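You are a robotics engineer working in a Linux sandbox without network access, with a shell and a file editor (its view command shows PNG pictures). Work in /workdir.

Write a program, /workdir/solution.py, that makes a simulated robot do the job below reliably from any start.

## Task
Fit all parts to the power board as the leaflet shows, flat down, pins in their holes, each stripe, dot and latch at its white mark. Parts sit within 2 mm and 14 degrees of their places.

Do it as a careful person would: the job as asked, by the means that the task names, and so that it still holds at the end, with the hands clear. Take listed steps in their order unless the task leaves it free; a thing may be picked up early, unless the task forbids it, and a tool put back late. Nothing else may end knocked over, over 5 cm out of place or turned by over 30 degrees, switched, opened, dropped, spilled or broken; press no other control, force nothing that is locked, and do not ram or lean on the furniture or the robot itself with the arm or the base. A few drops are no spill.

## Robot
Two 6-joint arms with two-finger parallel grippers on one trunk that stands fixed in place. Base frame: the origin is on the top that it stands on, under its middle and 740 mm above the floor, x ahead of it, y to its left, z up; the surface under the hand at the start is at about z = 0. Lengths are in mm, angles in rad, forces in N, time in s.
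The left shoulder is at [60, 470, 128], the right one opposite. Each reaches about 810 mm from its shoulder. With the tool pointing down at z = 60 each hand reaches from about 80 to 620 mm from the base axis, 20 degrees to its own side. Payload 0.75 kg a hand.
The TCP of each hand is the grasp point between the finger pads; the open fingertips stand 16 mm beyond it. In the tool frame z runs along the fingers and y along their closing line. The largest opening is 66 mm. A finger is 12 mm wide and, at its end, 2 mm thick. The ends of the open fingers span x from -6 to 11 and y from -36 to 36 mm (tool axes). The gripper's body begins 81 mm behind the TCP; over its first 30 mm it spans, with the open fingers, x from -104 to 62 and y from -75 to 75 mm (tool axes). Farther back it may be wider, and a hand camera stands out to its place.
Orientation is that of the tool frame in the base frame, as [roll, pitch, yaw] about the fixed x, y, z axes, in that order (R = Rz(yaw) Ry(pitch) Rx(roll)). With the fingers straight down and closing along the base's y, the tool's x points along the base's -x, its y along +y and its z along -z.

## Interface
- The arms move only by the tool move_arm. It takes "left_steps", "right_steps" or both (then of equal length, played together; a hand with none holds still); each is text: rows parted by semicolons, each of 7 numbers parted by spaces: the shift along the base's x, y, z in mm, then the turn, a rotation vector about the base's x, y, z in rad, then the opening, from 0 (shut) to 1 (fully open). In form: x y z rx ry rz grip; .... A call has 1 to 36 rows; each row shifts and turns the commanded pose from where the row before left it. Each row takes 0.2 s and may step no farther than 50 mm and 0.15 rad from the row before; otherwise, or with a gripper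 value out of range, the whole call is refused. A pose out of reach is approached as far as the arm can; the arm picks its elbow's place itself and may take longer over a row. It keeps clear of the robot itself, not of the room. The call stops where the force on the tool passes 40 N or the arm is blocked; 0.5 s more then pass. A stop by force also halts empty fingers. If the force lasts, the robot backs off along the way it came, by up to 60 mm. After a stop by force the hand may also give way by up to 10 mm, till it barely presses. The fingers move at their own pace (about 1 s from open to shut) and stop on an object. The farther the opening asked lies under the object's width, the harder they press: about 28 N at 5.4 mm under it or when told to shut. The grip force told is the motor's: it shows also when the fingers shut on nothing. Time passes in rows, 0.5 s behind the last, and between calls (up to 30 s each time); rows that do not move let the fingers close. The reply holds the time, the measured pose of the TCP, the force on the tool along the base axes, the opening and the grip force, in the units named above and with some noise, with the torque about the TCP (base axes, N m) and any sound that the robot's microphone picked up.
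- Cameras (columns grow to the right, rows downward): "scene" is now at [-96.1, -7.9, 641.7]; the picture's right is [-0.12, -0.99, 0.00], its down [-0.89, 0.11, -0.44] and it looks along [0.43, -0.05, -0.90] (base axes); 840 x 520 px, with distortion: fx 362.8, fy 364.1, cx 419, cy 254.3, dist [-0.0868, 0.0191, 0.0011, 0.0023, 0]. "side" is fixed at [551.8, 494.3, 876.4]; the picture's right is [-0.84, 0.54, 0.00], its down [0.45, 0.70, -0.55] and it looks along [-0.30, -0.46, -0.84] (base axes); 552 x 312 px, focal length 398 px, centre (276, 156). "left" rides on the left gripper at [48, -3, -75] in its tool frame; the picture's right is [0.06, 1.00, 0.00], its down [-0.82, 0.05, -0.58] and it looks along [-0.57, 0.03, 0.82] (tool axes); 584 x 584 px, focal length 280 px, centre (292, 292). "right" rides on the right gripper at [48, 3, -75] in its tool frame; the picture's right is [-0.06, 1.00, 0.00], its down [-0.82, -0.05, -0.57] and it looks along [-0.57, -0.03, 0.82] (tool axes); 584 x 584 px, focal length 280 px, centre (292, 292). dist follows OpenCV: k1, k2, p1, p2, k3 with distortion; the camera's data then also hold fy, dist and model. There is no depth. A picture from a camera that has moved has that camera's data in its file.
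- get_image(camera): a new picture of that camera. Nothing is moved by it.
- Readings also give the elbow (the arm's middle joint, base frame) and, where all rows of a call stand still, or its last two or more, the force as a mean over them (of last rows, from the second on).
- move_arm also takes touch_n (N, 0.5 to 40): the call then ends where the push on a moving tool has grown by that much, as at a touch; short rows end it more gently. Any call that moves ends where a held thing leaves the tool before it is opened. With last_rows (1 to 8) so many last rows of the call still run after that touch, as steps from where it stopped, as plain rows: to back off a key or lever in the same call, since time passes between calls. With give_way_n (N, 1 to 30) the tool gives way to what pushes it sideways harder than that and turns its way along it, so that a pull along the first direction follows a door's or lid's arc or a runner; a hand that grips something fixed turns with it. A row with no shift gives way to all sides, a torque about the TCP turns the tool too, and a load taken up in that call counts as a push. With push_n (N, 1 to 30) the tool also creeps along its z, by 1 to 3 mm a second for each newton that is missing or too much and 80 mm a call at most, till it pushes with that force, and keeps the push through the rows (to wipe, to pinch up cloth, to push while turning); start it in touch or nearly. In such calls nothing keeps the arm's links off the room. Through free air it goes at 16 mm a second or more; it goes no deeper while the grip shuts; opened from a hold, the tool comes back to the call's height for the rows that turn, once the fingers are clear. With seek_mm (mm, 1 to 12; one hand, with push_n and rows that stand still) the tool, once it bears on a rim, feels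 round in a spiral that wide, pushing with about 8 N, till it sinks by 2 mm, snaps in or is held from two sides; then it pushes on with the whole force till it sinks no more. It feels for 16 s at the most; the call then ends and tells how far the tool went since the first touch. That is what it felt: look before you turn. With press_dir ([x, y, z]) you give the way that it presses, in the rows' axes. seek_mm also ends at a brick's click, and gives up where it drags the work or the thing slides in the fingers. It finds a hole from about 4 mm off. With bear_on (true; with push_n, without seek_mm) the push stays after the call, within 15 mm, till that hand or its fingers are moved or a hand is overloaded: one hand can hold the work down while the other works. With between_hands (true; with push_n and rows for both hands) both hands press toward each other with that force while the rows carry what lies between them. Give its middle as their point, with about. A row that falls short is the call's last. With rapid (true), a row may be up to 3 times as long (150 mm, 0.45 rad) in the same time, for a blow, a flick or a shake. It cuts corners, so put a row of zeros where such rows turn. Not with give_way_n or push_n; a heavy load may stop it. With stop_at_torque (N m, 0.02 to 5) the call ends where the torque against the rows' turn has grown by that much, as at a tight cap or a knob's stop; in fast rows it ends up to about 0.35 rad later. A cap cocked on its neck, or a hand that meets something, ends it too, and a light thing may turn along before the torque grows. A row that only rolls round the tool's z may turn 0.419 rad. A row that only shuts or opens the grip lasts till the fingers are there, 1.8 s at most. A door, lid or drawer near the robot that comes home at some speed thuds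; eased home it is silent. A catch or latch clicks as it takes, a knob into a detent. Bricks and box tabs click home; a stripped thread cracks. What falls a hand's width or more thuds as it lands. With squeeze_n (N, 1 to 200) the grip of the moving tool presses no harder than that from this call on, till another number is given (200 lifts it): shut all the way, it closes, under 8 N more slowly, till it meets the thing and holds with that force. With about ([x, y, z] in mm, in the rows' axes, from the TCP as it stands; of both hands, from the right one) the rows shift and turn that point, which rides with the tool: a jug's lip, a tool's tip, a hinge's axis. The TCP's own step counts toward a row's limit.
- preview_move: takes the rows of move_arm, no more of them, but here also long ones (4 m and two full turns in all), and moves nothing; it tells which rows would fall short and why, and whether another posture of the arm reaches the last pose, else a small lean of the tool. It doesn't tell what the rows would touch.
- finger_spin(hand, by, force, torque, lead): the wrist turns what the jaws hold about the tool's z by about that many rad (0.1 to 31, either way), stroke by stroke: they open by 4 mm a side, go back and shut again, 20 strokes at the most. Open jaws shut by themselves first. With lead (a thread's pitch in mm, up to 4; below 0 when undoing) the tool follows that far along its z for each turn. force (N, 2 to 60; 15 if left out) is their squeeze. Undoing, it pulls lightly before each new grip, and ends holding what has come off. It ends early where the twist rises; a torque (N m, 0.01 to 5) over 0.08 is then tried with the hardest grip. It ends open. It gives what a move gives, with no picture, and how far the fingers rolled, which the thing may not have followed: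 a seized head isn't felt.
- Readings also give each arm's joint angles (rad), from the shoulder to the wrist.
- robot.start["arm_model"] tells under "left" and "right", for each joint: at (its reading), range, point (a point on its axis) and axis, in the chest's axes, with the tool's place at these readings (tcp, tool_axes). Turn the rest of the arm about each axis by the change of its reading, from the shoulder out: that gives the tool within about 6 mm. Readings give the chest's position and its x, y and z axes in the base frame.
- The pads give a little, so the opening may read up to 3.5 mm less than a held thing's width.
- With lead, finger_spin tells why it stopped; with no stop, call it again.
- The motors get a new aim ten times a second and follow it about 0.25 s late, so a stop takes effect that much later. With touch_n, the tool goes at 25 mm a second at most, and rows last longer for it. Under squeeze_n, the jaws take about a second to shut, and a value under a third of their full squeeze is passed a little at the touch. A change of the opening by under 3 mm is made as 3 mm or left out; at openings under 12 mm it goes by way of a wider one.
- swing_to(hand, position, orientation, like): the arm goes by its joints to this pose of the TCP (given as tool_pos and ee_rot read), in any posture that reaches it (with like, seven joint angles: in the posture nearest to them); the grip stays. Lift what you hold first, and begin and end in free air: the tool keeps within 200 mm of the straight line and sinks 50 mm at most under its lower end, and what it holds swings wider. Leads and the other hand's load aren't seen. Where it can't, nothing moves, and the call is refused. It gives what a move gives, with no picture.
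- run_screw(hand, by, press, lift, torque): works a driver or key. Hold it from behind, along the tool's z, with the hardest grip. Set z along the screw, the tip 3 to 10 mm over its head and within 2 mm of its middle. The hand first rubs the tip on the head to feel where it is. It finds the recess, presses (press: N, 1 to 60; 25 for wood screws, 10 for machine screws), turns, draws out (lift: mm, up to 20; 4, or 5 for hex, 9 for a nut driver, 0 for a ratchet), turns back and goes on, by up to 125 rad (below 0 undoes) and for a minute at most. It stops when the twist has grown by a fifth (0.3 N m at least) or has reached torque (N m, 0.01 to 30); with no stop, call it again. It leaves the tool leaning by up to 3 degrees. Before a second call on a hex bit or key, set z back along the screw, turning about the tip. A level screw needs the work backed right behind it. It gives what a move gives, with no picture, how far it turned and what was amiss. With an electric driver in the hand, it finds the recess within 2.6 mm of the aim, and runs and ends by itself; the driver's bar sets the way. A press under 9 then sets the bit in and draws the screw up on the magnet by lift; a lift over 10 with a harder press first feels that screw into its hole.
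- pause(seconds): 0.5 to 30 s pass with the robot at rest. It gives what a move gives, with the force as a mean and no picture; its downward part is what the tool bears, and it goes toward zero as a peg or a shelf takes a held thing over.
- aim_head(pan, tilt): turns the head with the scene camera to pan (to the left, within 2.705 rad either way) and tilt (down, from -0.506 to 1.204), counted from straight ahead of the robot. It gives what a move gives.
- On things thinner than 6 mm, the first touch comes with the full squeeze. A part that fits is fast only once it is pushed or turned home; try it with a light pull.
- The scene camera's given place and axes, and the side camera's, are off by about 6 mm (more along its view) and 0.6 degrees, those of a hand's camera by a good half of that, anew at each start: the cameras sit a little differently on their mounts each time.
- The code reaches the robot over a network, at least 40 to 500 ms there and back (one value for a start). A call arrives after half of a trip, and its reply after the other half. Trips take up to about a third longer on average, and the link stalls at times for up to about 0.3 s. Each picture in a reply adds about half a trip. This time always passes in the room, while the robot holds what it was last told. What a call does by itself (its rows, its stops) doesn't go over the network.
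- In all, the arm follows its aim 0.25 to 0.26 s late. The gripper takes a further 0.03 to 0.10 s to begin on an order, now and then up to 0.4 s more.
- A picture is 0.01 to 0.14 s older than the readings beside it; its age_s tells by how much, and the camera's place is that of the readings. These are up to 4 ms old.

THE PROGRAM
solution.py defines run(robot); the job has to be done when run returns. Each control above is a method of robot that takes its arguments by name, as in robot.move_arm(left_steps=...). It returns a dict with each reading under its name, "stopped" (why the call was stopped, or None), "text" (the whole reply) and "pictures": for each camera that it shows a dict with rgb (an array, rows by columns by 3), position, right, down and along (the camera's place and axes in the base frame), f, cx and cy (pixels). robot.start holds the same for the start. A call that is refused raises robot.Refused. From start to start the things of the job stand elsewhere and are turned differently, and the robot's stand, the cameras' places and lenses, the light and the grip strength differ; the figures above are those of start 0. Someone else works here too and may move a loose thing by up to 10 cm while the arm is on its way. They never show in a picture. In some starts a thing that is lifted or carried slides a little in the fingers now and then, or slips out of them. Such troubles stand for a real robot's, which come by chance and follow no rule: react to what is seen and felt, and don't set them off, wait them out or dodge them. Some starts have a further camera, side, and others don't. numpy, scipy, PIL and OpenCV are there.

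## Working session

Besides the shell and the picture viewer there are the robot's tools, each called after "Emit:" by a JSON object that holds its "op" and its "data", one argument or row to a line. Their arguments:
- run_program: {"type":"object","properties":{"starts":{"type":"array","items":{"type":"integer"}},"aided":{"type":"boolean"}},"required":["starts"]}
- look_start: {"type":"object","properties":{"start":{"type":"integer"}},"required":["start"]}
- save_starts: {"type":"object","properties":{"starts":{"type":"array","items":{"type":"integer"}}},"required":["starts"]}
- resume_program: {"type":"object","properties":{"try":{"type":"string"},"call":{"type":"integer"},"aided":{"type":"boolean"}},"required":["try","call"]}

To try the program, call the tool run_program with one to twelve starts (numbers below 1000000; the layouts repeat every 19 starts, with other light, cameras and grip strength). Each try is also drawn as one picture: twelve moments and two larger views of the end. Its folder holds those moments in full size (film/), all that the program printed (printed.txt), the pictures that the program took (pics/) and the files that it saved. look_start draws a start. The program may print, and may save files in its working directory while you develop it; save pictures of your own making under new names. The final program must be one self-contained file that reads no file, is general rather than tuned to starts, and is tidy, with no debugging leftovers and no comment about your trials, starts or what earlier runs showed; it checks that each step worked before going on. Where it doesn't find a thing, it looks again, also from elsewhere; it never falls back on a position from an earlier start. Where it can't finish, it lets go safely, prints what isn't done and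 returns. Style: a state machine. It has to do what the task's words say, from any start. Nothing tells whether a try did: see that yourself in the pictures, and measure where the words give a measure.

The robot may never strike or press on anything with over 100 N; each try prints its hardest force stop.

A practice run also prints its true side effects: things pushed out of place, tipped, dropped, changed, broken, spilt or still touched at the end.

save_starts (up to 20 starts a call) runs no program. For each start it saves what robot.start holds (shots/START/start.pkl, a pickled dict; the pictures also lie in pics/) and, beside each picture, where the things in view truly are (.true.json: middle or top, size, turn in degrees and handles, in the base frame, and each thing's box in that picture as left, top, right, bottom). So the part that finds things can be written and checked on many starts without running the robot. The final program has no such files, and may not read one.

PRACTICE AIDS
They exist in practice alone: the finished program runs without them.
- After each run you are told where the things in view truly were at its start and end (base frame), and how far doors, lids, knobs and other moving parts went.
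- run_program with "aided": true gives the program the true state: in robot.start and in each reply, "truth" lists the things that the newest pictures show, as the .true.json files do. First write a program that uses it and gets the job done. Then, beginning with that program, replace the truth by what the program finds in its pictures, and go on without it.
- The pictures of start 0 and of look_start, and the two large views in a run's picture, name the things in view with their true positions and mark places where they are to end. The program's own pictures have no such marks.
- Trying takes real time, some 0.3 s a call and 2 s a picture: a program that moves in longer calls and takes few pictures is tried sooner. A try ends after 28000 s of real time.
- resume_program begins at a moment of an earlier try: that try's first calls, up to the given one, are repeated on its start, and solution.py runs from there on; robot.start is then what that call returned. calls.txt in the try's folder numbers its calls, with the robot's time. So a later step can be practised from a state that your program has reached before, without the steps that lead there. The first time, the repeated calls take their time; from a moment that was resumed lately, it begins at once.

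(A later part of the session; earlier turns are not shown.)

Emit:
{"op": "run_program", "data": {
  "starts": [19,23,37,20,21,22,24,27]
}}

```text
start 19: the program ran to its end; ended at 685 s after 413 calls; force stops 0; side effects: pb line is still touched; picture: runs/022_start19/film.png
truly, at the start (base frame, mm): power board middle [310.0, 10.0, 19.0], turned -90.0 degrees; mains connector middle [134.0, 234.0, 5.0], turned -56.0 degrees; output connector middle [430.0, -326.0, 6.0], turned 178.0 degrees; backlight connector middle [94.0, -184.0, 5.0], turned -18.0 degrees; relay middle [70.0, 115.0, 10.0], turned -26.0 degrees; drum choke middle [164.0, -52.0, 14.0], turned -81.0 degrees; film capacitor middle [164.0, 124.0, 14.0], turned -134.0 degrees; film capacitor middle [314.0, 337.0, 9.0], turned -1.0 degrees; line choke middle [305.0, 245.0, 23.0], turned -90.0 degrees; small transformer middle [305.0, 191.0, 21.0], turned 90.0 degrees; large transformer middle [441.0, 122.0, 23.0], turned 29.0 degrees; small capacitor middle [174.0, -350.0, 7.0], turned 9.0 degrees; small capacitor middle [471.0, -191.0, 13.0], turned 84.0 degrees; small capacitor middle [447.0, -260.0, 15.0], turned 3.0 degrees; small capacitor middle [317.0, -326.0, 6.0], turned -163.0 degrees; heat sink middle [390.0, 302.0, 28.0], turned 0.0 degrees
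truly, at the end (base frame, mm): power board middle [310.0, 10.0, 19.0], turned -90.0 degrees; mains connector middle [259.0, 110.0, 28.0], turned -89.0 degrees; output connector middle [343.0, -93.0, 28.0], turned -180.0 degrees; backlight connector middle [20.0, -214.0, 5.0], turned -3.0 degrees; relay middle [70.0, 115.0, 10.0], turned -26.0 degrees; drum choke middle [164.0, -52.0, 14.0], turned -80.0 degrees; film capacitor middle [164.0, 124.0, 14.0], turned -134.0 degrees; film capacitor middle [314.0, 337.0, 9.0], turned 0.0 degrees; line choke middle [305.0, 298.0, 27.0], turned -180.0 degrees; small transformer middle [305.0, 191.0, 21.0], turned 90.0 degrees; large transformer middle [441.0, 122.0, 23.0], turned 29.0 degrees; small capacitor middle [174.0, -350.0, 7.0], turned 9.0 degrees; small capacitor middle [471.0, -191.0, 13.0], turned 84.0 degrees; small capacitor middle [447.0, -259.0, 15.0], turned 3.0 degrees; small capacitor middle [317.0, -326.0, 6.0], turned -163.0 degrees; heat sink middle [390.0, 302.0, 28.0], turned 0.0 degrees
fitted 2 setbacks 10.0 cpu 112 rss 267

start 23: the program ran to its end; ended at 1779 s after 1118 calls; force stops 0; side effects: pb bulk is still touched; picture: runs/022_start23/film.png
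truly, at the start (base frame, mm): power board middle [360.0, -40.0, 19.0], turned -90.0 degrees; mains connector middle [252.0, 295.0, 6.0], turned -166.0 degrees; output connector middle [499.0, -323.0, 13.0], turned -124.0 degrees; backlight connector middle [299.0, -399.0, 5.0], turned -90.0 degrees; relay middle [121.0, 151.0, 10.0], turned 130.0 degrees; drum choke middle [195.0, -227.0, 7.0], turned -165.0 degrees; film capacitor middle [219.0, 73.0, 14.0], turned 9.0 degrees; film capacitor middle [355.0, 249.0, 22.0], turned 0.0 degrees; line choke middle [355.0, 195.0, 23.0], turned -90.0 degrees; small transformer middle [484.0, -28.0, 19.0], turned 166.0 degrees; large transformer middle [517.0, 178.0, 20.0], turned 30.0 degrees; small capacitor middle [150.0, -301.0, 7.0], turned -38.0 degrees; small capacitor middle [520.0, 37.0, 6.0], turned 151.0 degrees; small capacitor middle [355.0, -275.0, 22.0], turned 0.0 degrees; small capacitor middle [343.0, -431.0, 7.0], turned 92.0 degrees; heat sink middle [409.0, 308.0, 9.0], turned 179.0 degrees
truly, at the end (base frame, mm): power board middle [360.0, -40.0, 19.0], turned -90.0 degrees; mains connector middle [310.0, 60.0, 28.0], turned -90.0 degrees; output connector middle [393.0, -143.0, 28.0], turned -180.0 degrees; backlight connector middle [329.0, -144.0, 28.0], turned 180.0 degrees; relay middle [366.0, 20.0, 30.0], turned -89.0 degrees; drum choke middle [310.0, -66.0, 30.0], turned 81.0 degrees; film capacitor middle [352.0, 60.0, 32.0], turned -90.0 degrees; film capacitor middle [413.0, 20.0, 32.0], turned -89.0 degrees; line choke middle [400.0, 59.0, 33.0], turned -87.0 degrees; small transformer middle [314.0, 18.0, 31.0], turned -90.0 degrees; large transformer middle [358.0, -66.0,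 35.0], turned -90.0 degrees; small capacitor middle [377.0, -109.0, 32.0], turned -93.0 degrees; small capacitor middle [412.0, -108.0, 32.0], turned -93.0 degrees; small capacitor middle [310.0, -108.0, 32.0], turned 88.0 degrees; heat sink middle [409.0, 308.0, 9.0], turned 179.0 degrees; heat sink middle [443.0, -221.0, 28.0], turned -90.0 degrees
fitted 14 setbacks 11.0 cpu 137 rss 266

start 37: the program ran to its end; ended at 650 s after 385 calls; force stops 0; side effects: none; picture: runs/022_start37/film.png
truly, at the start (base frame, mm): power board middle [310.0, 10.0, 19.0], turned -90.0 degrees; mains connector middle [221.0, 299.0, 18.0], turned -90.0 degrees; output connector middle [453.0, -226.0, 13.0], turned -159.0 degrees; backlight connector middle [60.0, -253.0, 5.0], turned -67.0 degrees; relay middle [194.0, 150.0, 18.0], turned -89.0 degrees; drum choke middle [199.0, 40.0, 15.0], turned -45.0 degrees; film capacitor middle [98.0, 212.0, 6.0], turned -146.0 degrees; film capacitor middle [446.0, 255.0, 14.0], turned 5.0 degrees; line choke middle [305.0, 245.0, 23.0], turned -90.0 degrees; small transformer middle [471.0, 39.0, 13.0], turned 101.0 degrees; large transformer middle [446.0, 209.0, 23.0], turned -107.0 degrees; small capacitor middle [91.0, -216.0, 7.0], turned 20.0 degrees; small capacitor middle [474.0, -183.0, 7.0], turned 0.0 degrees; small capacitor middle [442.0, -292.0, 14.0], turned 91.0 degrees; small capacitor middle [278.0, -325.0, 6.0], turned 175.0 degrees; heat sink middle [463.0, 318.0, 16.0], turned -88.0 degrees
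truly, at the end (base frame, mm): power board middle [310.0, 10.0, 19.0], turned -90.0 degrees; mains connector middle [260.0, 110.0, 28.0], turned -90.0 degrees; output connector middle [342.0, -94.0, 28.0], turned -179.0 degrees; backlight connector middle [-7.0, -200.0, 5.0], turned -55.0 degrees; relay middle [194.0, 150.0, 18.0], turned -89.0 degrees; drum choke middle [199.0, 40.0, 15.0], turned -45.0 degrees; film capacitor middle [98.0, 212.0, 6.0], turned -146.0 degrees; film capacitor middle [446.0, 255.0, 14.0], turned 5.0 degrees; line choke middle [305.0, 245.0, 23.0], turned -90.0 degrees; small transformer middle [471.0, 40.0, 13.0], turned 103.0 degrees; large transformer middle [446.0, 209.0, 23.0], turned -107.0 degrees; small capacitor middle [91.0, -216.0, 7.0], turned 20.0 degrees; small capacitor middle [474.0, -183.0, 7.0], turned 0.0 degrees; small capacitor middle [442.0, -292.0, 14.0], turned 91.0 degrees; small capacitor middle [278.0, -325.0, 6.0], turned 175.0 degrees; heat sink middle [464.0, 318.0, 16.0], turned -89.0 degrees
fitted 2 setbacks 10.0 cpu 228 rss 267

start 20: the program ran to its end; ended at 1492 s after 880 calls; force stops 0; side effects: pb standby is still touched; picture: runs/022_start20/film.png
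truly, at the start (base frame, mm): power board middle [360.0, -40.0, 19.0], turned -90.0 degrees; mains connector middle [185.0, 190.0, 5.0], turned -109.0 degrees; output connector middle [441.0, -329.0, 18.0], turned -90.0 degrees; backlight connector middle [261.0, -451.0, 5.0], turned -168.0 degrees; relay middle [173.0, 120.0, 10.0], turned -78.0 degrees; drum choke middle [240.0, -36.0, 15.0], turned -97.0 degrees; film capacitor middle [202.0, 41.0, 10.0], turned 71.0 degrees; film capacitor middle [355.0, 249.0, 22.0], turned 0.0 degrees; line choke middle [355.0, 195.0, 23.0], turned -90.0 degrees; small transformer middle [326.0, 138.0, 21.0], turned -123.0 degrees; large transformer middle [490.0, 138.0, 24.0], turned 146.0 degrees; small capacitor middle [152.0, -369.0, 7.0], turned 24.0 degrees; small capacitor middle [499.0, -116.0, 14.0], turned 103.0 degrees; small capacitor middle [471.0, -369.0, 8.0], turned -180.0 degrees; small capacitor middle [515.0, -325.0, 12.0], turned 66.0 degrees; heat sink middle [484.0, 244.0, 27.0], turned 103.0 degrees
truly, at the end (base frame, mm): power board middle [358.0, -39.0, 19.0], turned -90.0 degrees; mains connector middle [306.0, 61.0, 28.0], turned -90.0 degrees; output connector middle [391.0, -143.0, 28.0], turned -179.0 degrees; backlight connector middle [327.0, -143.0, 28.0], turned -179.0 degrees; relay middle [364.0, 21.0, 30.0], turned -89.0 degrees; drum choke middle [308.0, -65.0, 30.0], turned 81.0 degrees; film capacitor middle [349.0, 61.0, 32.0], turned -90.0 degrees; film capacitor middle [409.0, 21.0, 32.0], turned -90.0 degrees; line choke middle [397.0, 60.0, 33.0], turned -90.0 degrees; small transformer middle [325.0, 135.0, 31.0], turned -122.0 degrees; large transformer middle [357.0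, -65.0, 35.0], turned -90.0 degrees; small capacitor middle [152.0, -369.0, 7.0], turned 24.0 degrees; small capacitor middle [497.0, -114.0, 15.0], turned 103.0 degrees; small capacitor middle [471.0, -367.0, 8.0], turned -177.0 degrees; small capacitor middle [519.0, -316.0, 6.0], turned 22.0 degrees; heat sink middle [480.0, 246.0, 27.0], turned 103.0 degrees
fitted 9 setbacks 9.5 cpu 97 rss 268

start 21: the program ran to its end; ended at 1586 s after 743 calls; force stops 0; side effects: pb standby is still touched; picture: runs/022_start21/film.png
truly, at the start (base frame, mm): power board middle [360.0, 10.0, 19.0], turned -90.0 degrees; mains connector middle [204.0, 296.0, 8.0], turned -104.0 degrees; output connector middle [318.0, -269.0, 19.0], turned -11.0 degrees; backlight connector middle [188.0, -274.0, 5.0], turned -131.0 degrees; relay middle [270.0, 191.0, 20.0], turned 0.0 degrees; drum choke middle [218.0, 148.0, 14.0], turned 170.0 degrees; film capacitor middle [240.0, 16.0, 14.0], turned 80.0 degrees; film capacitor middle [355.0, 299.0, 22.0], turned 0.0 degrees; line choke middle [355.0, 245.0, 23.0], turned -90.0 degrees; small transformer middle [388.0, 197.0, 21.0], turned -90.0 degrees; large transformer middle [488.0, 194.0, 24.0], turned 108.0 degrees; small capacitor middle [209.0, -346.0, 7.0], turned -77.0 degrees; small capacitor middle [321.0, -178.0, 23.0], turned 0.0 degrees; small capacitor middle [355.0, -225.0, 22.0], turned 0.0 degrees; small capacitor middle [506.0, -316.0, 13.0], turned -175.0 degrees; heat sink middle [466.0, 361.0, 9.0], turned -24.0 degrees
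truly, at the end (base frame, mm): power board middle [360.0, 11.0, 19.0], turned -90.0 degrees; mains connector middle [308.0, 110.0, 28.0], turned -90.0 degrees; output connector middle [393.0, -93.0, 28.0], turned -179.0 degrees; backlight connector middle [328.0, -93.0, 28.0], turned -179.0 degrees; relay middle [365.0, 71.0, 30.0], turned -90.0 degrees; drum choke middle [310.0, -15.0, 30.0], turned -99.0 degrees; film capacitor middle [352.0, 109.0, 32.0], turned 90.0 degrees; film capacitor middle [411.0, 72.0, 32.0], turned 90.0 degrees; line choke middle [399.0, 111.0, 33.0], turned 91.0 degrees; small transformer middle [389.0, 197.0, 29.0], turned -90.0 degrees; large transformer middle [359.0, -16.0, 35.0], turned -90.0 degrees; small capacitor middle [209.0, -346.0, 7.0], turned -77.0 degrees; small capacitor middle [322.0, -177.0, 22.0], turned 0.0 degrees; small capacitor middle [357.0, -224.0, 22.0], turned 0.0 degrees; small capacitor middle [505.0, -314.0, 11.0], turned -174.0 degrees; heat sink middle [466.0, 361.0, 9.0], turned -24.0 degrees
fitted 9 setbacks 5.0 cpu 92 rss 268

start 22: the program ran to its end; ended at 1418 s after 872 calls; force stops 0; side effects: none; picture: runs/022_start22/film.png
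truly, at the start (base frame, mm): power board middle [310.0, 10.0, 19.0], turned -90.0 degrees; mains connector middle [196.0, 336.0, 8.0], turned 179.0 degrees; output connector middle [312.0, -328.0, 6.0], turned 11.0 degrees; backlight connector middle [188.0, -410.0, 5.0], turned -10.0 degrees; relay middle [180.0, 195.0, 20.0], turned 35.0 degrees; drum choke middle [180.0, 36.0, 14.0], turned 37.0 degrees; film capacitor middle [154.0, 338.0, 10.0], turned 107.0 degrees; film capacitor middle [343.0, 260.0, 20.0], turned 177.0 degrees; line choke middle [305.0, 245.0, 23.0], turned -90.0 degrees; small transformer middle [438.0, -69.0, 19.0], turned -34.0 degrees; large transformer middle [438.0, 42.0, 23.0], turned 135.0 degrees; small capacitor middle [94.0, -193.0, 7.0], turned 110.0 degrees; small capacitor middle [357.0, -175.0, 23.0], turned -174.0 degrees; small capacitor middle [443.0, -291.0, 14.0], turned 45.0 degrees; small capacitor middle [364.0, -284.0, 23.0], turned -106.0 degrees; heat sink middle [314.0, 364.0, 9.0], turned 16.0 degrees
truly, at the end (base frame, mm): power board middle [311.0, 14.0, 19.0], turned -92.0 degrees; mains connector middle [264.0, 115.0, 28.0], turned -92.0 degrees; output connector middle [339.0, -91.0, 28.0], turned 178.0 degrees; backlight connector middle [276.0, -89.0, 28.0], turned 178.0 degrees; relay middle [319.0, 73.0, 30.0], turned -92.0 degrees; drum choke middle [260.0, -10.0, 30.0], turned 84.0 degrees; film capacitor middle [364.0, 72.0, 32.0], turned 88.0 degrees; film capacitor middle [307.0, 113.0, 32.0], turned 88.0 degrees; line choke middle [354.0, 111.0, 33.0], turned 88.0 degrees; small transformer middle [267.0, 74.0, 31.0], turned -92.0 degrees; large transformer middle [308.0, -12.0, 35.0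], turned -92.0 degrees; small capacitor middle [94.0, -193.0, 7.0], turned 110.0 degrees; small capacitor middle [352.0, -73.0, 31.0], turned 101.0 degrees; small capacitor middle [440.0, -293.0, 15.0], turned 45.0 degrees; small capacitor middle [361.0, -286.0, 22.0], turned -136.0 degrees; heat sink middle [314.0, 364.0, 9.0], turned 16.0 degrees
fitted 10 setbacks 8.5 cpu 104 rss 272

start 24: the program ran to its end; ended at 1375 s after 865 calls; force stops 0; side effects: pb main is still touched; picture: runs/022_start24/film.png
truly, at the start (base frame, mm): power board middle [360.0, -40.0, 19.0], turned -90.0 degrees; mains connector middle [223.0, 183.0, 14.0], turned -135.0 degrees; output connector middle [492.0, -270.0, 13.0], turned 106.0 degrees; backlight connector middle [196.0, -355.0, 5.0], turned 150.0 degrees; relay middle [204.0, 307.0, 8.0], turned 43.0 degrees; drum choke middle [238.0, -181.0, 14.0], turned -45.0 degrees; film capacitor middle [227.0, -42.0, 14.0], turned 73.0 degrees; film capacitor middle [355.0, 249.0, 22.0], turned 0.0 degrees; line choke middle [353.0, 301.0, 11.0], turned -86.0 degrees; small transformer middle [355.0, 141.0, 21.0], turned 90.0 degrees; large transformer middle [482.0, 149.0, 25.0], turned -42.0 degrees; small capacitor middle [155.0, -273.0, 7.0], turned 163.0 degrees; small capacitor middle [482.0, -203.0, 17.0], turned 77.0 degrees; small capacitor middle [524.0, -319.0, 6.0], turned 176.0 degrees; small capacitor middle [398.0, -323.0, 23.0], turned -45.0 degrees; heat sink middle [445.0, 320.0, 9.0], turned 173.0 degrees
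truly, at the end (base frame, mm): power board middle [352.0, -36.0, 19.0], turned -89.0 degrees; mains connector middle [299.0, 62.0, 28.0], turned -88.0 degrees; output connector middle [387.0, -139.0, 28.0], turned -178.0 degrees; backlight connector middle [323.0, -141.0, 28.0], turned -179.0 degrees; relay middle [357.0, 23.0, 30.0], turned -88.0 degrees; drum choke middle [303.0, -64.0, 30.0], turned 94.0 degrees; film capacitor middle [219.0, -42.0, 14.0], turned 75.0 degrees; film capacitor middle [342.0, 62.0, 32.0], turned 91.0 degrees; line choke middle [390.0, 63.0, 33.0], turned -88.0 degrees; small transformer middle [343.0, 144.0, 21.0], turned 91.0 degrees; large transformer middle [470.0, 151.0, 24.0], turned -63.0 degrees; small capacitor middle [155.0, -273.0, 7.0], turned 163.0 degrees; small capacitor middle [480.0, -196.0, 17.0], turned 78.0 degrees; small capacitor middle [524.0, -319.0, 6.0], turned 176.0 degrees; small capacitor middle [398.0, -319.0, 23.0], turned -43.0 degrees; heat sink middle [445.0, 320.0, 9.0], turned 173.0 degrees
fitted 7 setbacks 17.0 cpu 156 rss 267

start 27: the program ran to its end; ended at 1695 s after 1054 calls; force stops 0; side effects: none; picture: runs/022_start27/film.png
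truly, at the start (base frame, mm): power board middle [253.0, -42.0, 19.0], turned -159.0 degrees; mains connector middle [155.0, 126.0, 7.0], turned 93.0 degrees; output connector middle [324.0, -379.0, 6.0], turned 17.0 degrees; backlight connector middle [223.0, -409.0, 5.0], turned 8.0 degrees; relay middle [50.0, 79.0, 10.0], turned 26.0 degrees; drum choke middle [145.0, -220.0, 6.0], turned -87.0 degrees; film capacitor middle [152.0, 273.0, 11.0], turned 0.0 degrees; film capacitor middle [390.0, 301.0, 12.0], turned -174.0 degrees; line choke middle [470.0, 259.0, 12.0], turned 94.0 degrees; small transformer middle [453.0, 128.0, 19.0], turned -13.0 degrees; large transformer middle [390.0, 141.0, 25.0], turned -90.0 degrees; small capacitor middle [94.0, -291.0, 7.0], turned 17.0 degrees; small capacitor middle [451.0, -15.0, 14.0], turned -108.0 degrees; small capacitor middle [281.0, -366.0, 11.0], turned 172.0 degrees; small capacitor middle [470.0, -323.0, 10.0], turned -140.0 degrees; heat sink middle [354.0, 307.0, 9.0], turned -20.0 degrees
truly, at the end (base frame, mm): power board middle [253.0, -42.0, 19.0], turned -159.0 degrees; mains connector middle [328.0, 41.0, 28.0], turned -159.0 degrees; output connector middle [168.0, -109.0, 28.0], turned 111.0 degrees; backlight connector middle [145.0, -50.0, 28.0], turned 111.0 degrees; relay middle [312.0, -26.0, 30.0], turned -159.0 degrees; drum choke middle [211.0, -5.0, 30.0], turned -150.0 degrees; film capacitor middle [327.0, -70.0, 32.0], turned -159.0 degrees; film capacitor middle [343.0, 1.0, 32.0], turned 21.0 degrees; line choke middle [360.0, -44.0, 33.0], turned -159.0 degrees; small transformer middle [453.0, 128.0, 19.0], turned -13.0 degrees; large transformer middle [228.0, -49.0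, 35.0], turned -159.0 degrees; small capacitor middle [94.0, -291.0, 7.0], turned 17.0 degrees; small capacitor middle [451.0, -15.0, 14.0], turned -108.0 degrees; small capacitor middle [282.0, -367.0, 10.0], turned 171.0 degrees; small capacitor middle [470.0, -325.0, 6.0], turned -145.0 degrees; heat sink middle [354.0, 307.0, 9.0], turned -20.0 degrees
fitted 8 setbacks 11.5 cpu 117 rss 268
```

```bash
cd /workdir; sort -n tmp/mem.txt | tail -1; for s in 19 37 23 20 21 22 24 27; do echo "--- $s"; grep -E "SETB|CRASH" runs/022_start$s/out.txt | cut -c1-150 | awk '{n=$1; $1=""; $2=""; if($0==p){printf ",%s",n}else{printf "\n%s: %s",$0,n}; p=$0}'; echo; tail -1 runs/022_start$s/out.txt | cut -c1-100;  grep "==" runs/022_start$s/out.txt | tail -1; done
```

```text
1772
--- 19

  grasp it is not where it was: 207
  stand the pins did not drop in: 373,413
413 SETBACK stand the pins did not drop in
378 == stand CN3 t=630 cpu=112 real=975
--- 37

  grasp it is not where it was: 204
385 == search CN3 t=650 cpu=228 real=1033
385 == search CN3 t=650 cpu=228 real=1033
--- 23

  grasp the fingers did not get down: 778
  grasp the fingers shut on nothing: 794
  grasp the fingers did not get down: 815
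1118   slip? q 2.9 [ 0.9 -0.3  0.6  0.9  1.8  1.1]
1116 == lift C1 t=1776 cpu=137 real=2697
--- 20

  stand the pins did not drop in: 130
  stand no straight way: 404,435,466,497
880  draw 10.9 [ 1.7 -1.6 -2.3] 18.9
834 == draw_out T2 t=1117 cpu=96 real=1987
--- 21

  insert the pins did not drop in: 196
  grasp it is not where it was: 338
743  draw 8.3 [ 0.1 -0.1 -2.9] 18.9
697 == draw_out T2 t=1210 cpu=92 real=2115
--- 22

  examine no view: 68,540
  insert the pins did not drop in: 686,725
872  lifted [ 1.3 -0.3 -0.8 -0.4  0.1  0.1]
850 == insert C2 t=1391 cpu=103 real=2691
--- 24

  grasp it is not where it was: 651,795,804
  carry stopped in row 3 (left hand): the arm was blocked; the commanded pose is now the measured one: 865
865 SETBACK carry stopped in row 3 (left hand): the arm was blocked; the commanded pose is now the m
864 == carry CX2 t=1373 cpu=156 real=1952
--- 27

  stand the pins did not drop in: 284,323,421,460
1054  lifted [ 0.  -0.  -0.3 -0.3 -0.2 -0.3]
1034 == insert T1 t=1667 cpu=115 real=2687
```

```bash
cd /workdir; awk '$1>=196' runs/022_start19/out.txt | grep -v -E " (hold|board|miss|slip\?|lifted) " | cut -c1-170 | head -90
```

```text
196 == check CN2 t=292 cpu=46 real=520
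199 CHECK CN2 q 3.7 tight 3.5 [0.6 0.2 0.  0.  0.  0. ] [ 0.6  0.4 -1.2 -1.4  0.1  0.2]
199 == choose CN2 t=297 cpu=46 real=525
199 == examine CN3 t=297 cpu=46 real=525
205 examined backlight connector q 4.4 last 4.3 tilt 72 [  90.2 -183.8    6.7] moved [0.2 0.2 0.5] 3
205 == grasp CN3 t=307 cpu=47 real=537
205 plan right cost 16.0 rest 0 open 27.6 closing [ 0.1 -0.3 -0.9] tilt 45
207  sight q -4.0 [-0. -0.  0. -0.  0. -0.]
207 SETBACK grasp it is not where it was
207 == recover CN3 t=314 cpu=47 real=543
208 == choose CN3 t=315 cpu=47 real=544
208 == examine CN3 t=315 cpu=47 real=544
214 examined backlight connector q -3.7 last -3.8 tilt 75 [  73.8 -190.    -3.2] moved [-16.4  -6.1  -9.9] 86
214 == search CN3 t=324 cpu=48 real=555
220 found backlight connector [('backlig', np.float64(5.1), array([ 371., -294.,   28.]))]
220 == choose CN3 t=333 cpu=49 real=564
220 == examine CN3 t=333 cpu=49 real=564
226 examined backlight connector q -2.5 last -3.1 tilt 100 [ 390.2 -281.    13.4] moved [ 19.6  12.7 -14.7] 157
226 == search CN3 t=342 cpu=50 real=574
232 found backlight connector [('backlig', np.float64(5.1), array([ 300., -120.,   30.]))]
232 == choose CN3 t=350 cpu=51 real=583
232 == examine CN3 t=350 cpu=51 real=583
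238 examined backlight connector q -1.7 last -1.8 tilt 41 [ 277.9 -124.8   30.8] moved [-22.4  -4.5   1.2] 113
238 == search CN3 t=360 cpu=52 real=595
244 found backlight connector [('backlig', np.float64(1.3), array([386., 159.,   6.]))]
244 == choose CN3 t=367 cpu=54 real=604
244 == examine CN3 t=367 cpu=54 real=604
251 examined backlight connector q -2.4 last -2.4 tilt 91 [377.6 169.1   8.5] moved [-8.  10.5  2.8] 177
251 == search CN3 t=389 cpu=55 real=625
257 found backlight connector []
257 == resurvey CN3 t=395 cpu=58 real=635
286 station moved [ 0.   0.1 -0.2]
288 == survey CN3 t=435 cpu=59 real=676
288 slits [0.4 0.7] -0.02 0.40
288 slits [0.4 0.7] -0.05 0.54
288 found backlight connector []
288 found large transformer [('large t', np.float64(3.7), array([438., 119.,  26.]))]
288 found relay [('relay', np.float64(3.7), array([ 68., 114.,  12.]))]
288 found small transformer [('small t', np.float64(3.9), array([302., 189.,  23.]))]
288 found bulk capacitor [('bulk ca', np.float64(3.4), array([463., 264.,  19.]))]
288 found heat sink [('heat si', np.float64(2.1), array([438., -89.,  14.])), ('heat si', np.float64(1.3), array([387., 301.,  34.]))]
288 found film capacitor [('film ca', np.float64(3.6), array([159., 124.,  14.])), ('film ca', np.float64(3.6), array([312., 333.,  11.]))]
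288 found drum choke [('drum ch', np.float64(3.9), array([158., -54.,  14.]))]
288 found small capacitor [('small c', np.float64(4.0), array([ 313., -331.,    7.])), ('small c', np.float64(3.5), array([ 170., -353.,   15.])), ('small c', np.float64(
288 == choose CN3 t=435 cpu=79 real=697
288 == search CN3 t=435 cpu=79 real=697
288 == resurvey CN3 t=435 cpu=80 real=697
318 station moved [0. 1. 0.]
320 == survey CN3 t=504 cpu=81 real=760
320 slits [ 0.7 -0.3] -0.02 0.40
320 slits [ 0.3 -0.3] -0.09 0.53
320 found backlight connector [('backlig', np.float64(2.2), array([303., 242.,  19.]))]
320 found large transformer [('large t', np.float64(3.7), array([438., 119.,  27.]))]
320 found relay [('relay', np.float64(3.5), array([ 68., 114.,  13.]))]
320 found small transformer [('small t', np.float64(4.2), array([302., 189.,  23.]))]
320 found bulk capacitor [('bulk ca', np.float64(3.2), array([463., 264.,  19.]))]
320 found line choke [('line ch', np.float64(2.5), array([438., -92.,  18.]))]
320 found heat sink [('heat si', np.float64(4.4), array([388., 301.,  29.]))]
320 found film capacitor [('film ca', np.float64(3.5), array([312., 333.,  12.])), ('film ca', np.float64(3.1), array([160., 124.,  14.]))]
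320 found drum choke [('drum ch', np.float64(3.4), array([158., -54.,  14.]))]
320 found small capacitor [('small c', np.float64(3.7), array([ 168., -354.,    7.])), ('small c', np.float64(3.1), array([ 442., -265.,   14.])), ('small c', np.float64(
320 == choose CN3 t=504 cpu=110 real=790
320 == examine CN3 t=504 cpu=110 real=790
326 examined backlight connector q 1.8 last 1.3 tilt 44 [303.9 242.7  20.6] moved [0.6 0.7 1.6] 143
326 == grasp CN3 t=544 cpu=110 real=815
326 plan left cost 4.2 rest 1 open 30.9 closing [ 1. -0.  0.] tilt 15
329  sight q 1.5 [ 1.3 -0.8 -0.   0.  -0.  -0.6]
331  sight q 1.1 [-0.1  0.   0.  -0.   0.   0.2]
333  arrived [ 0.4 -1.1  0.5] [ 0.1 -0.1  0.5] dz -0.3 [ 1.9 -1.3  4.4]
334  sight q 1.4 [-1.3 -0.4 -0.   0.   0.  -1. ]
335  shut 21.2 of 19.9 31.2
335 == lift CN3 t=560 cpu=110 real=830
337 == carry CN3 t=562 cpu=110 real=834
337 carry cost 4.3 rest 1 [375.5 188.4  14. ]
338 == stand CN3 t=565 cpu=111 real=837
373 SETBACK stand the pins did not drop in
373 == recover CN3 t=618 cpu=111 real=958
376 == carry CN3 t=621 cpu=111 real=963
376 carry cost 4.3 rest 1 [303.  296.8  14. ]
378 == stand CN3 t=630 cpu=112 real=975
413 SETBACK stand the pins did not drop in
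```

```bash
cd /workdir; awk '$1>=196' runs/022_start37/out.txt | grep -v -E " (hold|board|miss|slip\?|lifted) |slits|== " | cut -c1-170 | head -60; cat dev/rv.py
```

```text
196 CHECK CN2 q 4.0 tight 3.9 [-0.3  0.4 -0.  -0.   0.  -0.4] [-0.2  0.2 -1.2 -2.1  1.5 -0.1]
202 examined backlight connector q 4.5 last 4.3 tilt 71 [  66.6 -252.2    6.8] moved [-0.2  0.9  1. ] 2
202 plan right cost 4.4 rest 1 open 30.9 closing [-1.  0.  0.] tilt 41
204  sight q -3.6 [-0. -0.  0. -0. -0.  0.]
204 SETBACK grasp it is not where it was
211 examined backlight connector q -3.7 last -3.8 tilt 90 [  56.6 -243.5   -0.2] moved [-10.    8.8  -7. ] 103
217 found backlight connector []
246 station moved [0. 0. 0.]
248 found backlight connector []
248 found heat sink [('heat si', np.float64(2.1), array([469., 318.,  12.])), ('heat si', np.float64(1.2), array([435., -90.,  15.]))]
248 found drum choke [('drum ch', np.float64(1.7), array([205.,  41.,  15.]))]
248 found small capacitor [('small c', np.float64(3.2), array([ 283., -328.,    7.]))]
277 station moved [0. 0. 0.]
279 found backlight connector []
279 found bulk capacitor [('bulk ca', np.float64(3.4), array([365., 359.,  12.]))]
279 found heat sink [('heat si', np.float64(2.0), array([469., 319.,  13.])), ('heat si', np.float64(1.4), array([435., -90.,  14.]))]
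279 found drum choke [('drum ch', np.float64(1.7), array([205.,  42.,  14.]))]
279 found small capacitor [('small c', np.float64(3.2), array([  97., -219.,    6.])), ('small c', np.float64(3.1), array([ 480., -181.,    6.])), ('small c', np.float64(
308 station moved [0. 1. 0.]
310 found backlight connector []
310 found large transformer [('large t', np.float64(3.1), array([451., 210.,  26.]))]
310 found relay [('relay', np.float64(3.7), array([199., 150.,  20.]))]
310 found bulk capacitor [('bulk ca', np.float64(3.2), array([365., 358.,  12.]))]
310 found heat sink [('heat si', np.float64(1.7), array([471., 319.,  11.])), ('heat si', np.float64(1.4), array([435., -90.,  15.]))]
310 found film capacitor [('film ca', np.float64(3.7), array([101., 213.,   6.])), ('film ca', np.float64(2.6), array([451., 254.,  13.]))]
310 found drum choke [('drum ch', np.float64(1.8), array([205.,  42.,  15.]))]
310 found small capacitor [('small c', np.float64(3.3), array([ 479., -181.,    6.])), ('small c', np.float64(2.7), array([  97., -219.,    3.])), ('small c', np.float64(
339 station moved [ 0. -1.  0.]
341 found backlight connector [('backlig', np.float64(2.2), array([309., 246.,  20.]))]
341 found large transformer [('large t', np.float64(3.0), array([451., 210.,  25.]))]
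341 found relay [('relay', np.float64(3.7), array([199., 150.,  19.]))]
341 found small transformer [('small t', np.float64(3.2), array([478.,  41.,  12.]))]
341 found bulk capacitor [('bulk ca', np.float64(3.5), array([365., 358.,  12.]))]
341 found line choke [('line ch', np.float64(2.3), array([469., 320.,  16.]))]
341 found heat sink [('heat si', np.float64(1.6), array([435., -90.,  15.]))]
341 found film capacitor [('film ca', np.float64(3.5), array([101., 213.,   5.])), ('film ca', np.float64(2.9), array([451., 254.,  14.]))]
341 found drum choke [('drum ch', np.float64(2.6), array([205.,  41.,  14.]))]
341 found small capacitor [('small c', np.float64(3.2), array([ 480., -181.,    6.])), ('small c', np.float64(2.9), array([  97., -218.,    4.])), ('small c', np.float64(
348 examined backlight connector q 1.7 last 2.0 tilt 23 [309.1 244.5  18.9] moved [-0.2 -1.3 -0.9] 19
354 found backlight connector []
383 station moved [0. 0. 0.]
385 found backlight connector []
385 found large transformer [('large t', np.float64(3.2), array([451., 210.,  26.]))]
385 found relay [('relay', np.float64(3.7), array([199., 151.,  20.]))]
385 found small transformer [('small t', np.float64(3.4), array([478.,  41.,  12.]))]
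385 found bulk capacitor [('bulk ca', np.float64(3.3), array([364., 359.,  12.]))]
385 found line choke [('line ch', np.float64(3.8), array([309., 246.,  25.]))]
385 found heat sink [('heat si', np.float64(2.6), array([225., 106.,  37.])), ('heat si', np.float64(1.8), array([469., 319.,  13.]))]
385 found film capacitor [('film ca', np.float64(3.6), array([101., 214.,   6.])), ('film ca', np.float64(2.6), array([451., 254.,  14.]))]
385 found drum choke [('drum ch', np.float64(3.1), array([439., -92.,  22.]))]
385 found small capacitor [('small c', np.float64(3.1), array([  97., -218.,    7.])), ('small c', np.float64(3.1), array([ 283., -328.,    6.])), ('small c', np.float64(
"""Helpers to look at a run: views by call number, overlays of fits."""
from data import *
def records(run):
    f=open(f'/workdir/runs/{run}/rec.pkl','rb')
    while True:
        try: yield pickle.load(f)
        except Exception: return
def loadrun(run):
    R=list(records(run)); files=sorted([f for f in glob.glob(f'/workdir/runs/{run}/pics/*.png') if f.endswith(('left.png','right.png'))],key=lambda f:int(os.path.basename(f).split('_')[0]))
    files=[f for f in files if int(os.path.basename(f).split('_')[0])>0]
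    vs=[r for r in R if r[0]=='view']; files=files[len(files)-len(vs):] if len(files)>len(vs) else files
    V={}
    for r,f in zip(vs,files):
        v=Lazy(); v.__dict__.update(r[3]); v.file=f; v.name=r[2]; v.n=r[1]; V[r[1]]=v
    return R,V
class Lazy(View):
    def __init__(s): pass
    def rgb(s): return np.ascontiguousarray(cv2.imread(s.file)[:,:,::-1])
def full(v,scale=1):
    im=np.ascontiguousarray(cv2.resize(v.rgb[::-1,::-1,::-1],None,fx=scale,fy=scale,interpolation=cv2.INTER_AREA if scale<1 else cv2.INTER_CUBIC)); cv2.putText(im,str(v.n),(3,14),0,.5,(0,255,255)); return im
def state_at(R,n):
    return [r for r in R if r[0]=='state' and r[1]<=n][-1]
def job_at(run,R,n):
    """A Job loaded from the last state record at or before call n."""
    ns={}; ns.update(globals()); exec(open('/workdir/dev/harness.py').read().split('def note')[0].split('SPY=None')[1].split('\n',1)[1],ns)
    s=run.split('start')[1]; st=pickle.load(open('/workdir/shots/0/start.pkl','rb'))
    job=Job(Fake(st)); r=state_at(R,n); ns['load'](job,r[4]); return job
if __name__=='__main__':
    # rv.py RUN full n n n | rv.py RUN fit n n n (all views of the fit)
    R,V=loadrun(sys.argv[1]); mode=sys.argv[2]; ns=[int(x) for x in sys.argv[3:]]; ims=[]
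    if mode in('full','half'):
        ims=[full(V[max(k for k in V if k<=n)],1 if mode=='full' else .6) for n in ns]; cols=3 if mode=='full' else 4
    else:
        for r in R:
            if r[0]=='fit' and r[1] in ns:
                kind,T,k=r[3]
                for v in [V[n] for n in sorted(V) if n<=r[1]][-k:]:
                    ims+=[overlay(v,shapes()[kind],T,230,shapes()[kind].radius+9,text=f'{v.n} {r[2][:14]}',lines=l) for l in ((0,1) if mode=='fit' else (1,))]
        cols=6
    mont(ims,'/workdir/tmp/a.png',min(cols,len(ims)),False)
```

```bash
cd /workdir/dev; export PYTHONPATH=.:$PYTHONPATH; python3 rv.py 022_start19 half 207 216 218 220 228 230 232 244
```

```text
(no output)
```

View /workdir/tmp/a.png

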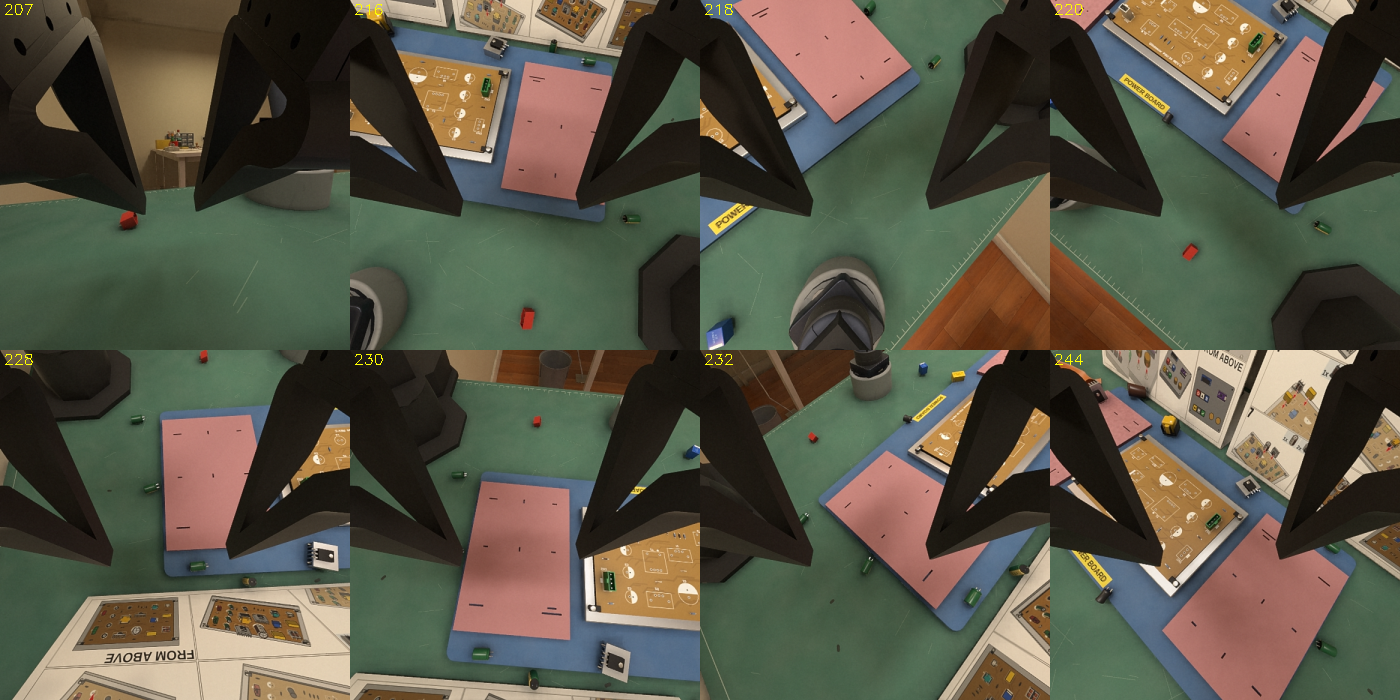

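```bash
cd /workdir; grep -h "examined" runs/022_*/out.txt | sed -E 's/^[0-9]+ examined (.*) q ([-0-9.]+) last ([-0-9.]+).*/\1|\2\/\3/' | sort -t'|' -k1,1 -k2,2n | awk -F'|' '{if($1!=p){printf "\n%s:",$1; p=$1}; printf " %s",$2}'; echo; echo; grep -h "CHECK" runs/022_*/out.txt | awk '{print $3"|"$5"/"$7}' | sort -t'|' -k1,1 -k2,2n | awk -F'|' '{if($1!=p){printf "\n%s:",$1; p=$1}; printf " %s",$2}'; echo; for s in 19 37 23 20 21 22 24 27; do echo -n "$s: "; awk '/==/{st=$3; pl=$4} /in after/{printf "%s%s:%s ",substr(st,1,1),pl,$4} /did not drop/{printf "%s%s:X ",substr(st,1,1),pl}' runs/022_start$s/out.txt; echo; done
```

```text
backlight connector: -3.7/-3.8 -3.7/-3.8 -2.5/-3.1 -2.4/-2.4 -1.7/-1.8 1.7/2.0 1.8/1.3 3.8/2.4 4.1/4.8 4.3/4.1 4.3/4.3 4.4/4.3 4.4/4.4 4.5/4.3 4.5/4.3 4.5/4.4 4.5/4.5 4.5/4.9 4.6/4.5 4.7/4.6 4.7/4.6 4.7/4.7 4.7/4.7 4.7/4.9
bulk capacitor: 2.9/3.4 3.4/3.8
drum choke: -2.4/-1.5 2.0/1.9 2.2/1.6 2.6/2.2 2.7/2.5 2.8/2.7 3.0/3.2 3.1/2.9 3.1/3.0 3.3/3.0 3.3/3.1 3.3/3.7 3.4/3.1 3.6/4.0 3.7/3.5 3.7/4.1 3.8/3.4 4.0/4.0 4.1/4.0
film capacitor: -3.2/-3.3 -1.2/-1.1 0.8/1.9 1.5/2.0 1.8/1.2 2.4/2.3 2.4/2.9 2.6/3.1 2.6/3.2 3.0/3.9 3.1/2.8 3.3/3.0 3.3/3.1 3.3/3.2 3.3/3.4 3.4/2.9 3.4/3.1 3.4/3.1 3.4/3.2 3.4/3.5 3.4/3.7 3.5/3.2 3.5/3.7 3.5/3.8 3.6/3.3 3.6/3.5 3.6/3.5 3.7/3.7 3.8/3.7 3.8/3.9
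large transformer: 3.3/2.9 3.3/3.4 3.4/3.3 3.5/3.4 3.6/3.4 3.6/3.7 3.7/3.3 3.7/3.5 3.7/3.9
line choke: 3.8/3.7 3.9/3.6 3.9/3.7 4.0/3.7 4.0/3.7 4.0/4.0 4.1/4.2 4.2/4.2 4.4/4.4 4.5/4.5
mains connector: -0.8/-3.9 3.7/3.3 4.0/3.1 4.0/4.1 4.0/4.5 4.1/3.5 4.1/4.0 4.2/4.0 4.2/4.1 4.2/4.5 4.3/3.7 4.3/4.8 4.5/4.6 4.6/4.4 4.6/4.4 4.6/4.5 4.8/5.2 4.9/4.9
output connector: 3.2/3.5 3.4/3.0 3.6/3.0 3.8/3.4 3.8/3.9 3.9/3.8 3.9/3.9 3.9/4.0 3.9/4.4 4.0/3.8 4.0/3.9 4.0/3.9 4.0/4.1 4.0/4.3 4.1/3.9 4.2/3.6 4.3/4.1 4.3/4.5
relay: 2.8/3.8 3.0/2.6 3.1/3.5 3.2/2.9 3.2/3.2 3.5/3.6 3.6/3.4 3.7/3.9 3.8/4.1
small capacitor: 2.5/2.7 2.8/3.0 3.0/3.1 3.1/3.0 3.2/3.7 3.3/2.9 3.4/3.6 3.5/3.4 3.5/3.6 3.5/3.7 3.7/3.1 3.7/3.5 4.1/4.0
small transformer: 4.1/3.9 4.1/4.0 4.1/4.2 4.2/4.1


C2: 1.9/1.8
C3: 1.7/1.7
C4: 2.5/2.5
C5: 2.2/2.2
CN1: 2.7/2.8 2.9/2.6 3.1/3.0 3.2/3.0 3.2/3.3 3.4/3.5 3.6/3.4 3.6/3.6
CN2: 3.7/3.5 3.7/3.5 3.8/3.8 3.9/3.7 3.9/3.8 3.9/3.9 4.0/3.5 4.0/3.9
CN3: 4.1/3.9 4.3/4.2 4.3/4.2 4.5/4.3 4.5/4.4 4.5/4.5
CX1: 3.2/3.3 3.4/3.5 3.5/3.5 3.6/3.6 3.6/3.6 3.9/3.8
CX2: 3.3/3.3 3.4/3.4 3.5/3.5 3.5/3.6 3.6/3.7
K1: 3.0/3.0 3.1/3.1 3.2/3.3 3.3/3.3 3.4/3.5 3.5/3.4
L1: 3.4/3.5 3.8/3.8 3.9/3.8 3.9/3.9 4.0/4.1 4.2/4.1
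L2: 1.4/1.4 1.6/1.5 1.9/1.9 2.0/2.0 2.0/2.0 2.2/2.1
T1: 2.8/2.8 3.0/3.1 3.2/3.2 3.2/3.2
T2: 3.7/3.7 3.8/3.8
19: sCN1:1 iCN1:1 sCN2:1 iCN2:1 sCN3:X sCN3:X 
37: iCN1:1 sCN2:1 iCN2:2 
23: sCN1:1 iCN1:1 sCN2:1 iCN2:1 sCN3:1 iCN3:5 sL2:1 iL2:1 iK1:1 iL1:1 sCX1:1 iCX1:4 iCX2:1 iT1:3 iT2:3 iC2:2 sC3:1 iC3:2 sC4:2 iC4:1 sC5:1 iC5:1 
20: sCN1:X sCN1:1 iCN1:1 iCN2:1 sCN3:1 iCN3:1 sL2:7 sL2:7 iL2:1 iK1:1 iL1:1 sCX1:1 iCX1:0 iCX2:1 iT1:0 
21: iCN1:1 iCN2:X iCN2:7 sCN3:1 iCN3:1 sL2:7 iL2:2 iK1:9 iL1:0 sCX1:1 iCX1:1 iCX2:3 iT1:1 
22: sCN1:1 iCN1:1 sCN2:0 iCN2:1 sCN3:2 iCN3:1 sL2:0 iL2:1 iK1:1 iL1:1 sCX1:1 iCX1:1 sCX2:1 iCX2:1 iT1:X iT1:X iT1:3 iT2:1 iC2:5 
24: sCN1:1 iCN1:1 sCN2:1 sCN2:1 iCN2:1 sCN3:1 iCN3:1 sL2:11 iL2:5 iK1:1 iL1:0 iCX1:1 
27: sCN1:1 iCN1:5 sCN2:1 iCN2:0 sCN3:X sCN3:X sCN3:X sCN3:X sCN3:1 iCN3:1 sL2:0 iL2:1 iK1:0 iL1:0 sCX1:1 iCX1:4 sCX2:1 iCX2:8 iT1:4 
```

```bash
cd /workdir; awk '$1>=628 && $1<=745' runs/022_start22/out.txt | grep -v -E " (slip\?|lifted) " | sed -E 's/ +/ /g; s/\[ /[/g' | awk '/ hold /{h=$4; next} / board /{b=$3 $4 $5 $6; next} / miss /{print $0, "q",h,"b",b; next} {print}' | cut -c1-150 | head -75
```

```text
628 opened 2.5 [-0.3 0.5 -0.6] [1.5 -1.6 2.3] [0.6 0.9 0.6 -0.4 -1. -0. ]
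630 == check CX2 t=931 cpu=86 real=1480
633 CHECK CX2 q 3.6 tight 3.7 [0.4 -0.5 -0. -0. 0. -0.1] [0.1 -0.2 -0.9 1.5 2.2 0.4]
633 == choose CX2 t=936 cpu=86 real=1486
633 == examine T1 t=936 cpu=86 real=1486
639 examined large transformer q 3.6 last 3.4 tilt 1 [433.6 44. 26.1] moved [0.9 0.3 0.6] 1
639 == grasp T1 t=944 cpu=87 real=1498
639 plan left cost 0.0 final open 43.0 closing [1. -0. 0.] tilt 1
641 sight q 3.6 [0. -0.1 0. -0. 0. -0.2]
643 sight q 3.4 [-0.2 0. -0. 0. -0. -0.1]
645 arrived [0.9 0.3 -0.1] [-0.2 -0.1 0. ] dz 0.1 [2.6 -2.9 2.8]
646 sight q 3.3 [0. -0. 0. -0.1 0.1 -0. ]
647 shut 31.0 of 32.0 33.1
647 == draw_out T1 t=956 cpu=88 real=1515
648 draw 7.9 [-1.5 1. -5.3] 31.0
648 == lift T1 t=958 cpu=88 real=1518
650 == carry T1 t=959 cpu=88 real=1521
650 carry cost 0.0 final [303.7 -14.5 24. ]
651 == insert T1 t=966 cpu=88 real=1530
652 miss [-1.6 -2. 39.4 -0.3 0.5 -0.3] [7.9 -15.9 1.2] q 2.2 b 53[0.3-0.-0.
654 miss [-1.9 1.2 16.8 0.3 0.4 -0.1] [1.5 -3.5 3.4] q 2.0 b 40[-0.1-0.0.
656 miss [-0. 0.4 6.9 0.4 0.4 -0. ] [-0.9 0.6 1.8] q 1.9 b 33[-0.1-0.20.
658 miss [1.9 -1. 3.7 0.3 -1.9 0.1] [1.5 -1.3 2.7] q 1.7 b 32[0.20.3-0.
660 miss [1.9 -1. 3.6 0.4 -2.1 0.1] [5.4 -9.9 5.7] q 1.7 b 32[-0.2-0.0.
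662 miss [-7.5 0.9 3.6 1.1 21.4 0.2] [3.4 -5.7 2.7] q 1.8 b 33[-0.1-0.0.
664 miss [-6.4 -0.1 3. 1.3 22.1 -0.2] [-14.4 21.6 6.3] q 2.2 b 31[0.30.10.
666 miss [-6.4 -0.1 3.4 1.5 22.8 -0.1] [-18. 22.7 6.4] q 2.2 b 31[0.1-0.2-0.
668 miss [-6.3 -0.2 3.6 1.9 23.2 -0.2] [-22.6 26.6 6.9] q 2.2 b 31[0.-0.30.
670 miss [-6.2 -0.1 3.6 1.8 23.6 -0.4] [-24.1 25.4 8.1] q 2.4 b 29[1.1-0.70.
672 miss [-6.1 -0. 3.5 1.8 23.9 -0.7] [-24. 22.7 8.3] q 2.3 b 27[1.1-0.80.
674 miss [-0.3 -3. 3.6 1.7 23.9 -0.7] [-25.8 24.3 7.9] q 2.3 b 0[-0.0.-0.]
676 miss [-0.1 -2.9 4.2 1.6 24. -1.1] [-14.1 -0.8 4.1] q 2.4 b 0[-0.0.-0.]
678 miss [-0.2 -2.8 4. 1.5 23.9 -1.2] [-11.7 -7.4 6. ] q 2.3 b 0[-0.0.-0.]
680 miss [0.1 -2.7 3.9 1.2 23.9 -1.9] [-7.6 -13.4 9.5] q 2.3 b 0[-0.0.-0.]
682 miss [0. -2.3 4. 1. 23.8 -1.9] [-3.1 -20.5 7.3] q 2.3 b 0[-0.0.-0.]
684 miss [0.4 -1.9 4. 0.9 23.8 -1.8] [-7.3 -16.9 6.8] q 2.4 b 0[-0.0.-0.]
686 miss [0.4 -1.9 4.1 0.5 23.6 -1.8] [-2.7 -21.3 7.3] q 2.4 b 0[-0.0.-0.]
686 SETBACK insert the pins did not drop in
686 == recover T1 t=1022 cpu=90 real=1729
689 == carry T1 t=1025 cpu=90 real=1740
689 carry cost 2.1 final [306.2 -16.5 24. ]
690 == insert T1 t=1027 cpu=91 real=1742
691 miss [-6.2 3.2 45.4 -0.2 -1.9 0.4] [4.7 -13.9 -1. ] q 2.8 b 37[9.5-0.70.2]
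693 miss [0.5 -1.3 18.5 -0.4 0.7 -0.9] [-2.4 4. 0.4] q 2.7 b 32[-0.4-0.1-0.
695 miss [0.1 0.2 8.5 -0.7 1. -0.9] [1.3 -3.9 2.7] q 2.8 b 33[0.0.1-0.
697 miss [1.3 -0.5 7.6 -1.1 0.4 -1.1] [1.2 -7.6 13.3] q 2.8 b 32[-0.0.10.
699 miss [1.3 -0.5 7.5 -1.1 0.4 -0.8] [3.7 -9.1 6.4] q 2.9 b 32[0.-0.10.
701 miss [1.3 -0.4 7.6 -1. 0.1 -0.7] [4.5 -9.9 7.3] q 2.8 b 33[0.2-0.10.
703 miss [1.3 -0.4 7.6 -1.1 0.1 -0.7] [4.4 -8.5 6.7] q 2.8 b 33[0.0.1-0.
705 miss [1.2 -0.4 7.6 -1.2 -0.2 -0.6] [6.2 -14.1 6.7] q 2.8 b 32[-0.10.10.
707 miss [1.2 -0.5 7.6 -1.3 -0.3 -0.6] [6.8 -12.5 8.1] q 2.8 b 34[-0.20.-0.
709 miss [1.1 -0.5 7.6 -1.4 -0.4 -0.5] [6.2 -13.8 5.7] q 2.8 b 32[-0.10.10.
711 miss [1. -0.5 7.4 -1.5 -0.6 -0.4] [11.2 -18. 8. ] q 2.7 b 33[0.10.1-0.
713 miss [0.9 -0.5 7.4 -1.5 -0.7 -0.7] [-0.3 2.8 5.7] q 2.8 b 33[-0.0.-0.]
715 miss [0.8 -0.4 7.4 -1.5 -0.6 -0.5] [9.3 -15.8 6.4] q 2.8 b 33[-0.10.1-0.
717 miss [0.7 -0.4 7.4 -1.6 -0.7 -0.5] [2.4 4.5 6.8] q 2.7 b 33[0.0.0.]
719 miss [0.6 -0.4 7.4 -1.6 -0.6 -0.4] [8.6 -16.5 6.2] q 2.8 b 33[-0.10.1-0.
721 miss [0.5 -0.4 7.3 -1.6 -0.8 -0.2] [12.2 -18.4 6.3] q 2.7 b 32[-0.30.2-0.
723 miss [0.4 -0.5 7.3 -1.8 -0.8 -0.5] [2.9 -3.2 6.1] q 2.9 b 32[-0.10.1-0.
725 miss [0.2 -0.4 7.3 -1.9 -0.8 -0.4] [11.9 -19. 7. ] q 2.8 b 32[-0.10.1-0.
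725 SETBACK insert the pins did not drop in
725 == recover T1 t=1078 cpu=92 real=1906
728 == carry T1 t=1081 cpu=92 real=1920
728 carry cost 3.0 rest 1 [340. 246. 18.]
729 == set_down T1 t=1087 cpu=92 real=1925
730 miss [-2.6 -0.8 40.9 0.1 1.3 0.3] [0.5 -1.9 2.4] q 2.9 b 32[-0.10.1-0.
732 miss [-0.2 -0.8 13.6 -0.7 -0.7 -0.1] [1.7 -1.5 3.4] q 3.1 b 32[-0.10.1-0.
734 down [1.2 -1.7 3.7 -0.7 -1.1 -0.3] [3.8 -2. 19.6]
736 opened 5.0 [-1.2 0.2 -1.8] [1.8 -1. 1.5] [0.5 0.6 0.6 -0.5 -0.4 0. ]
738 == choose T1 t=1096 cpu=93 real=1939
738 == examine T1 t=1096 cpu=93 real=1939
744 examined large transformer q 3.4 last 3.3 tilt 0 [336.4 247.6 32. ] moved [-4. 2.6 -2.3] 2
744 == grasp T1 t=1103 cpu=94 real=1949
744 plan left cost 0.0 final open 40.8 closing [0. 1. 0.] tilt 0
```

```bash
cd /workdir/dev; export PYTHONPATH=.:$PYTHONPATH; python3 rv.py 022_start22 fit 641 646 650 658 660 662 664 691 697
```

```text
(no output)
```

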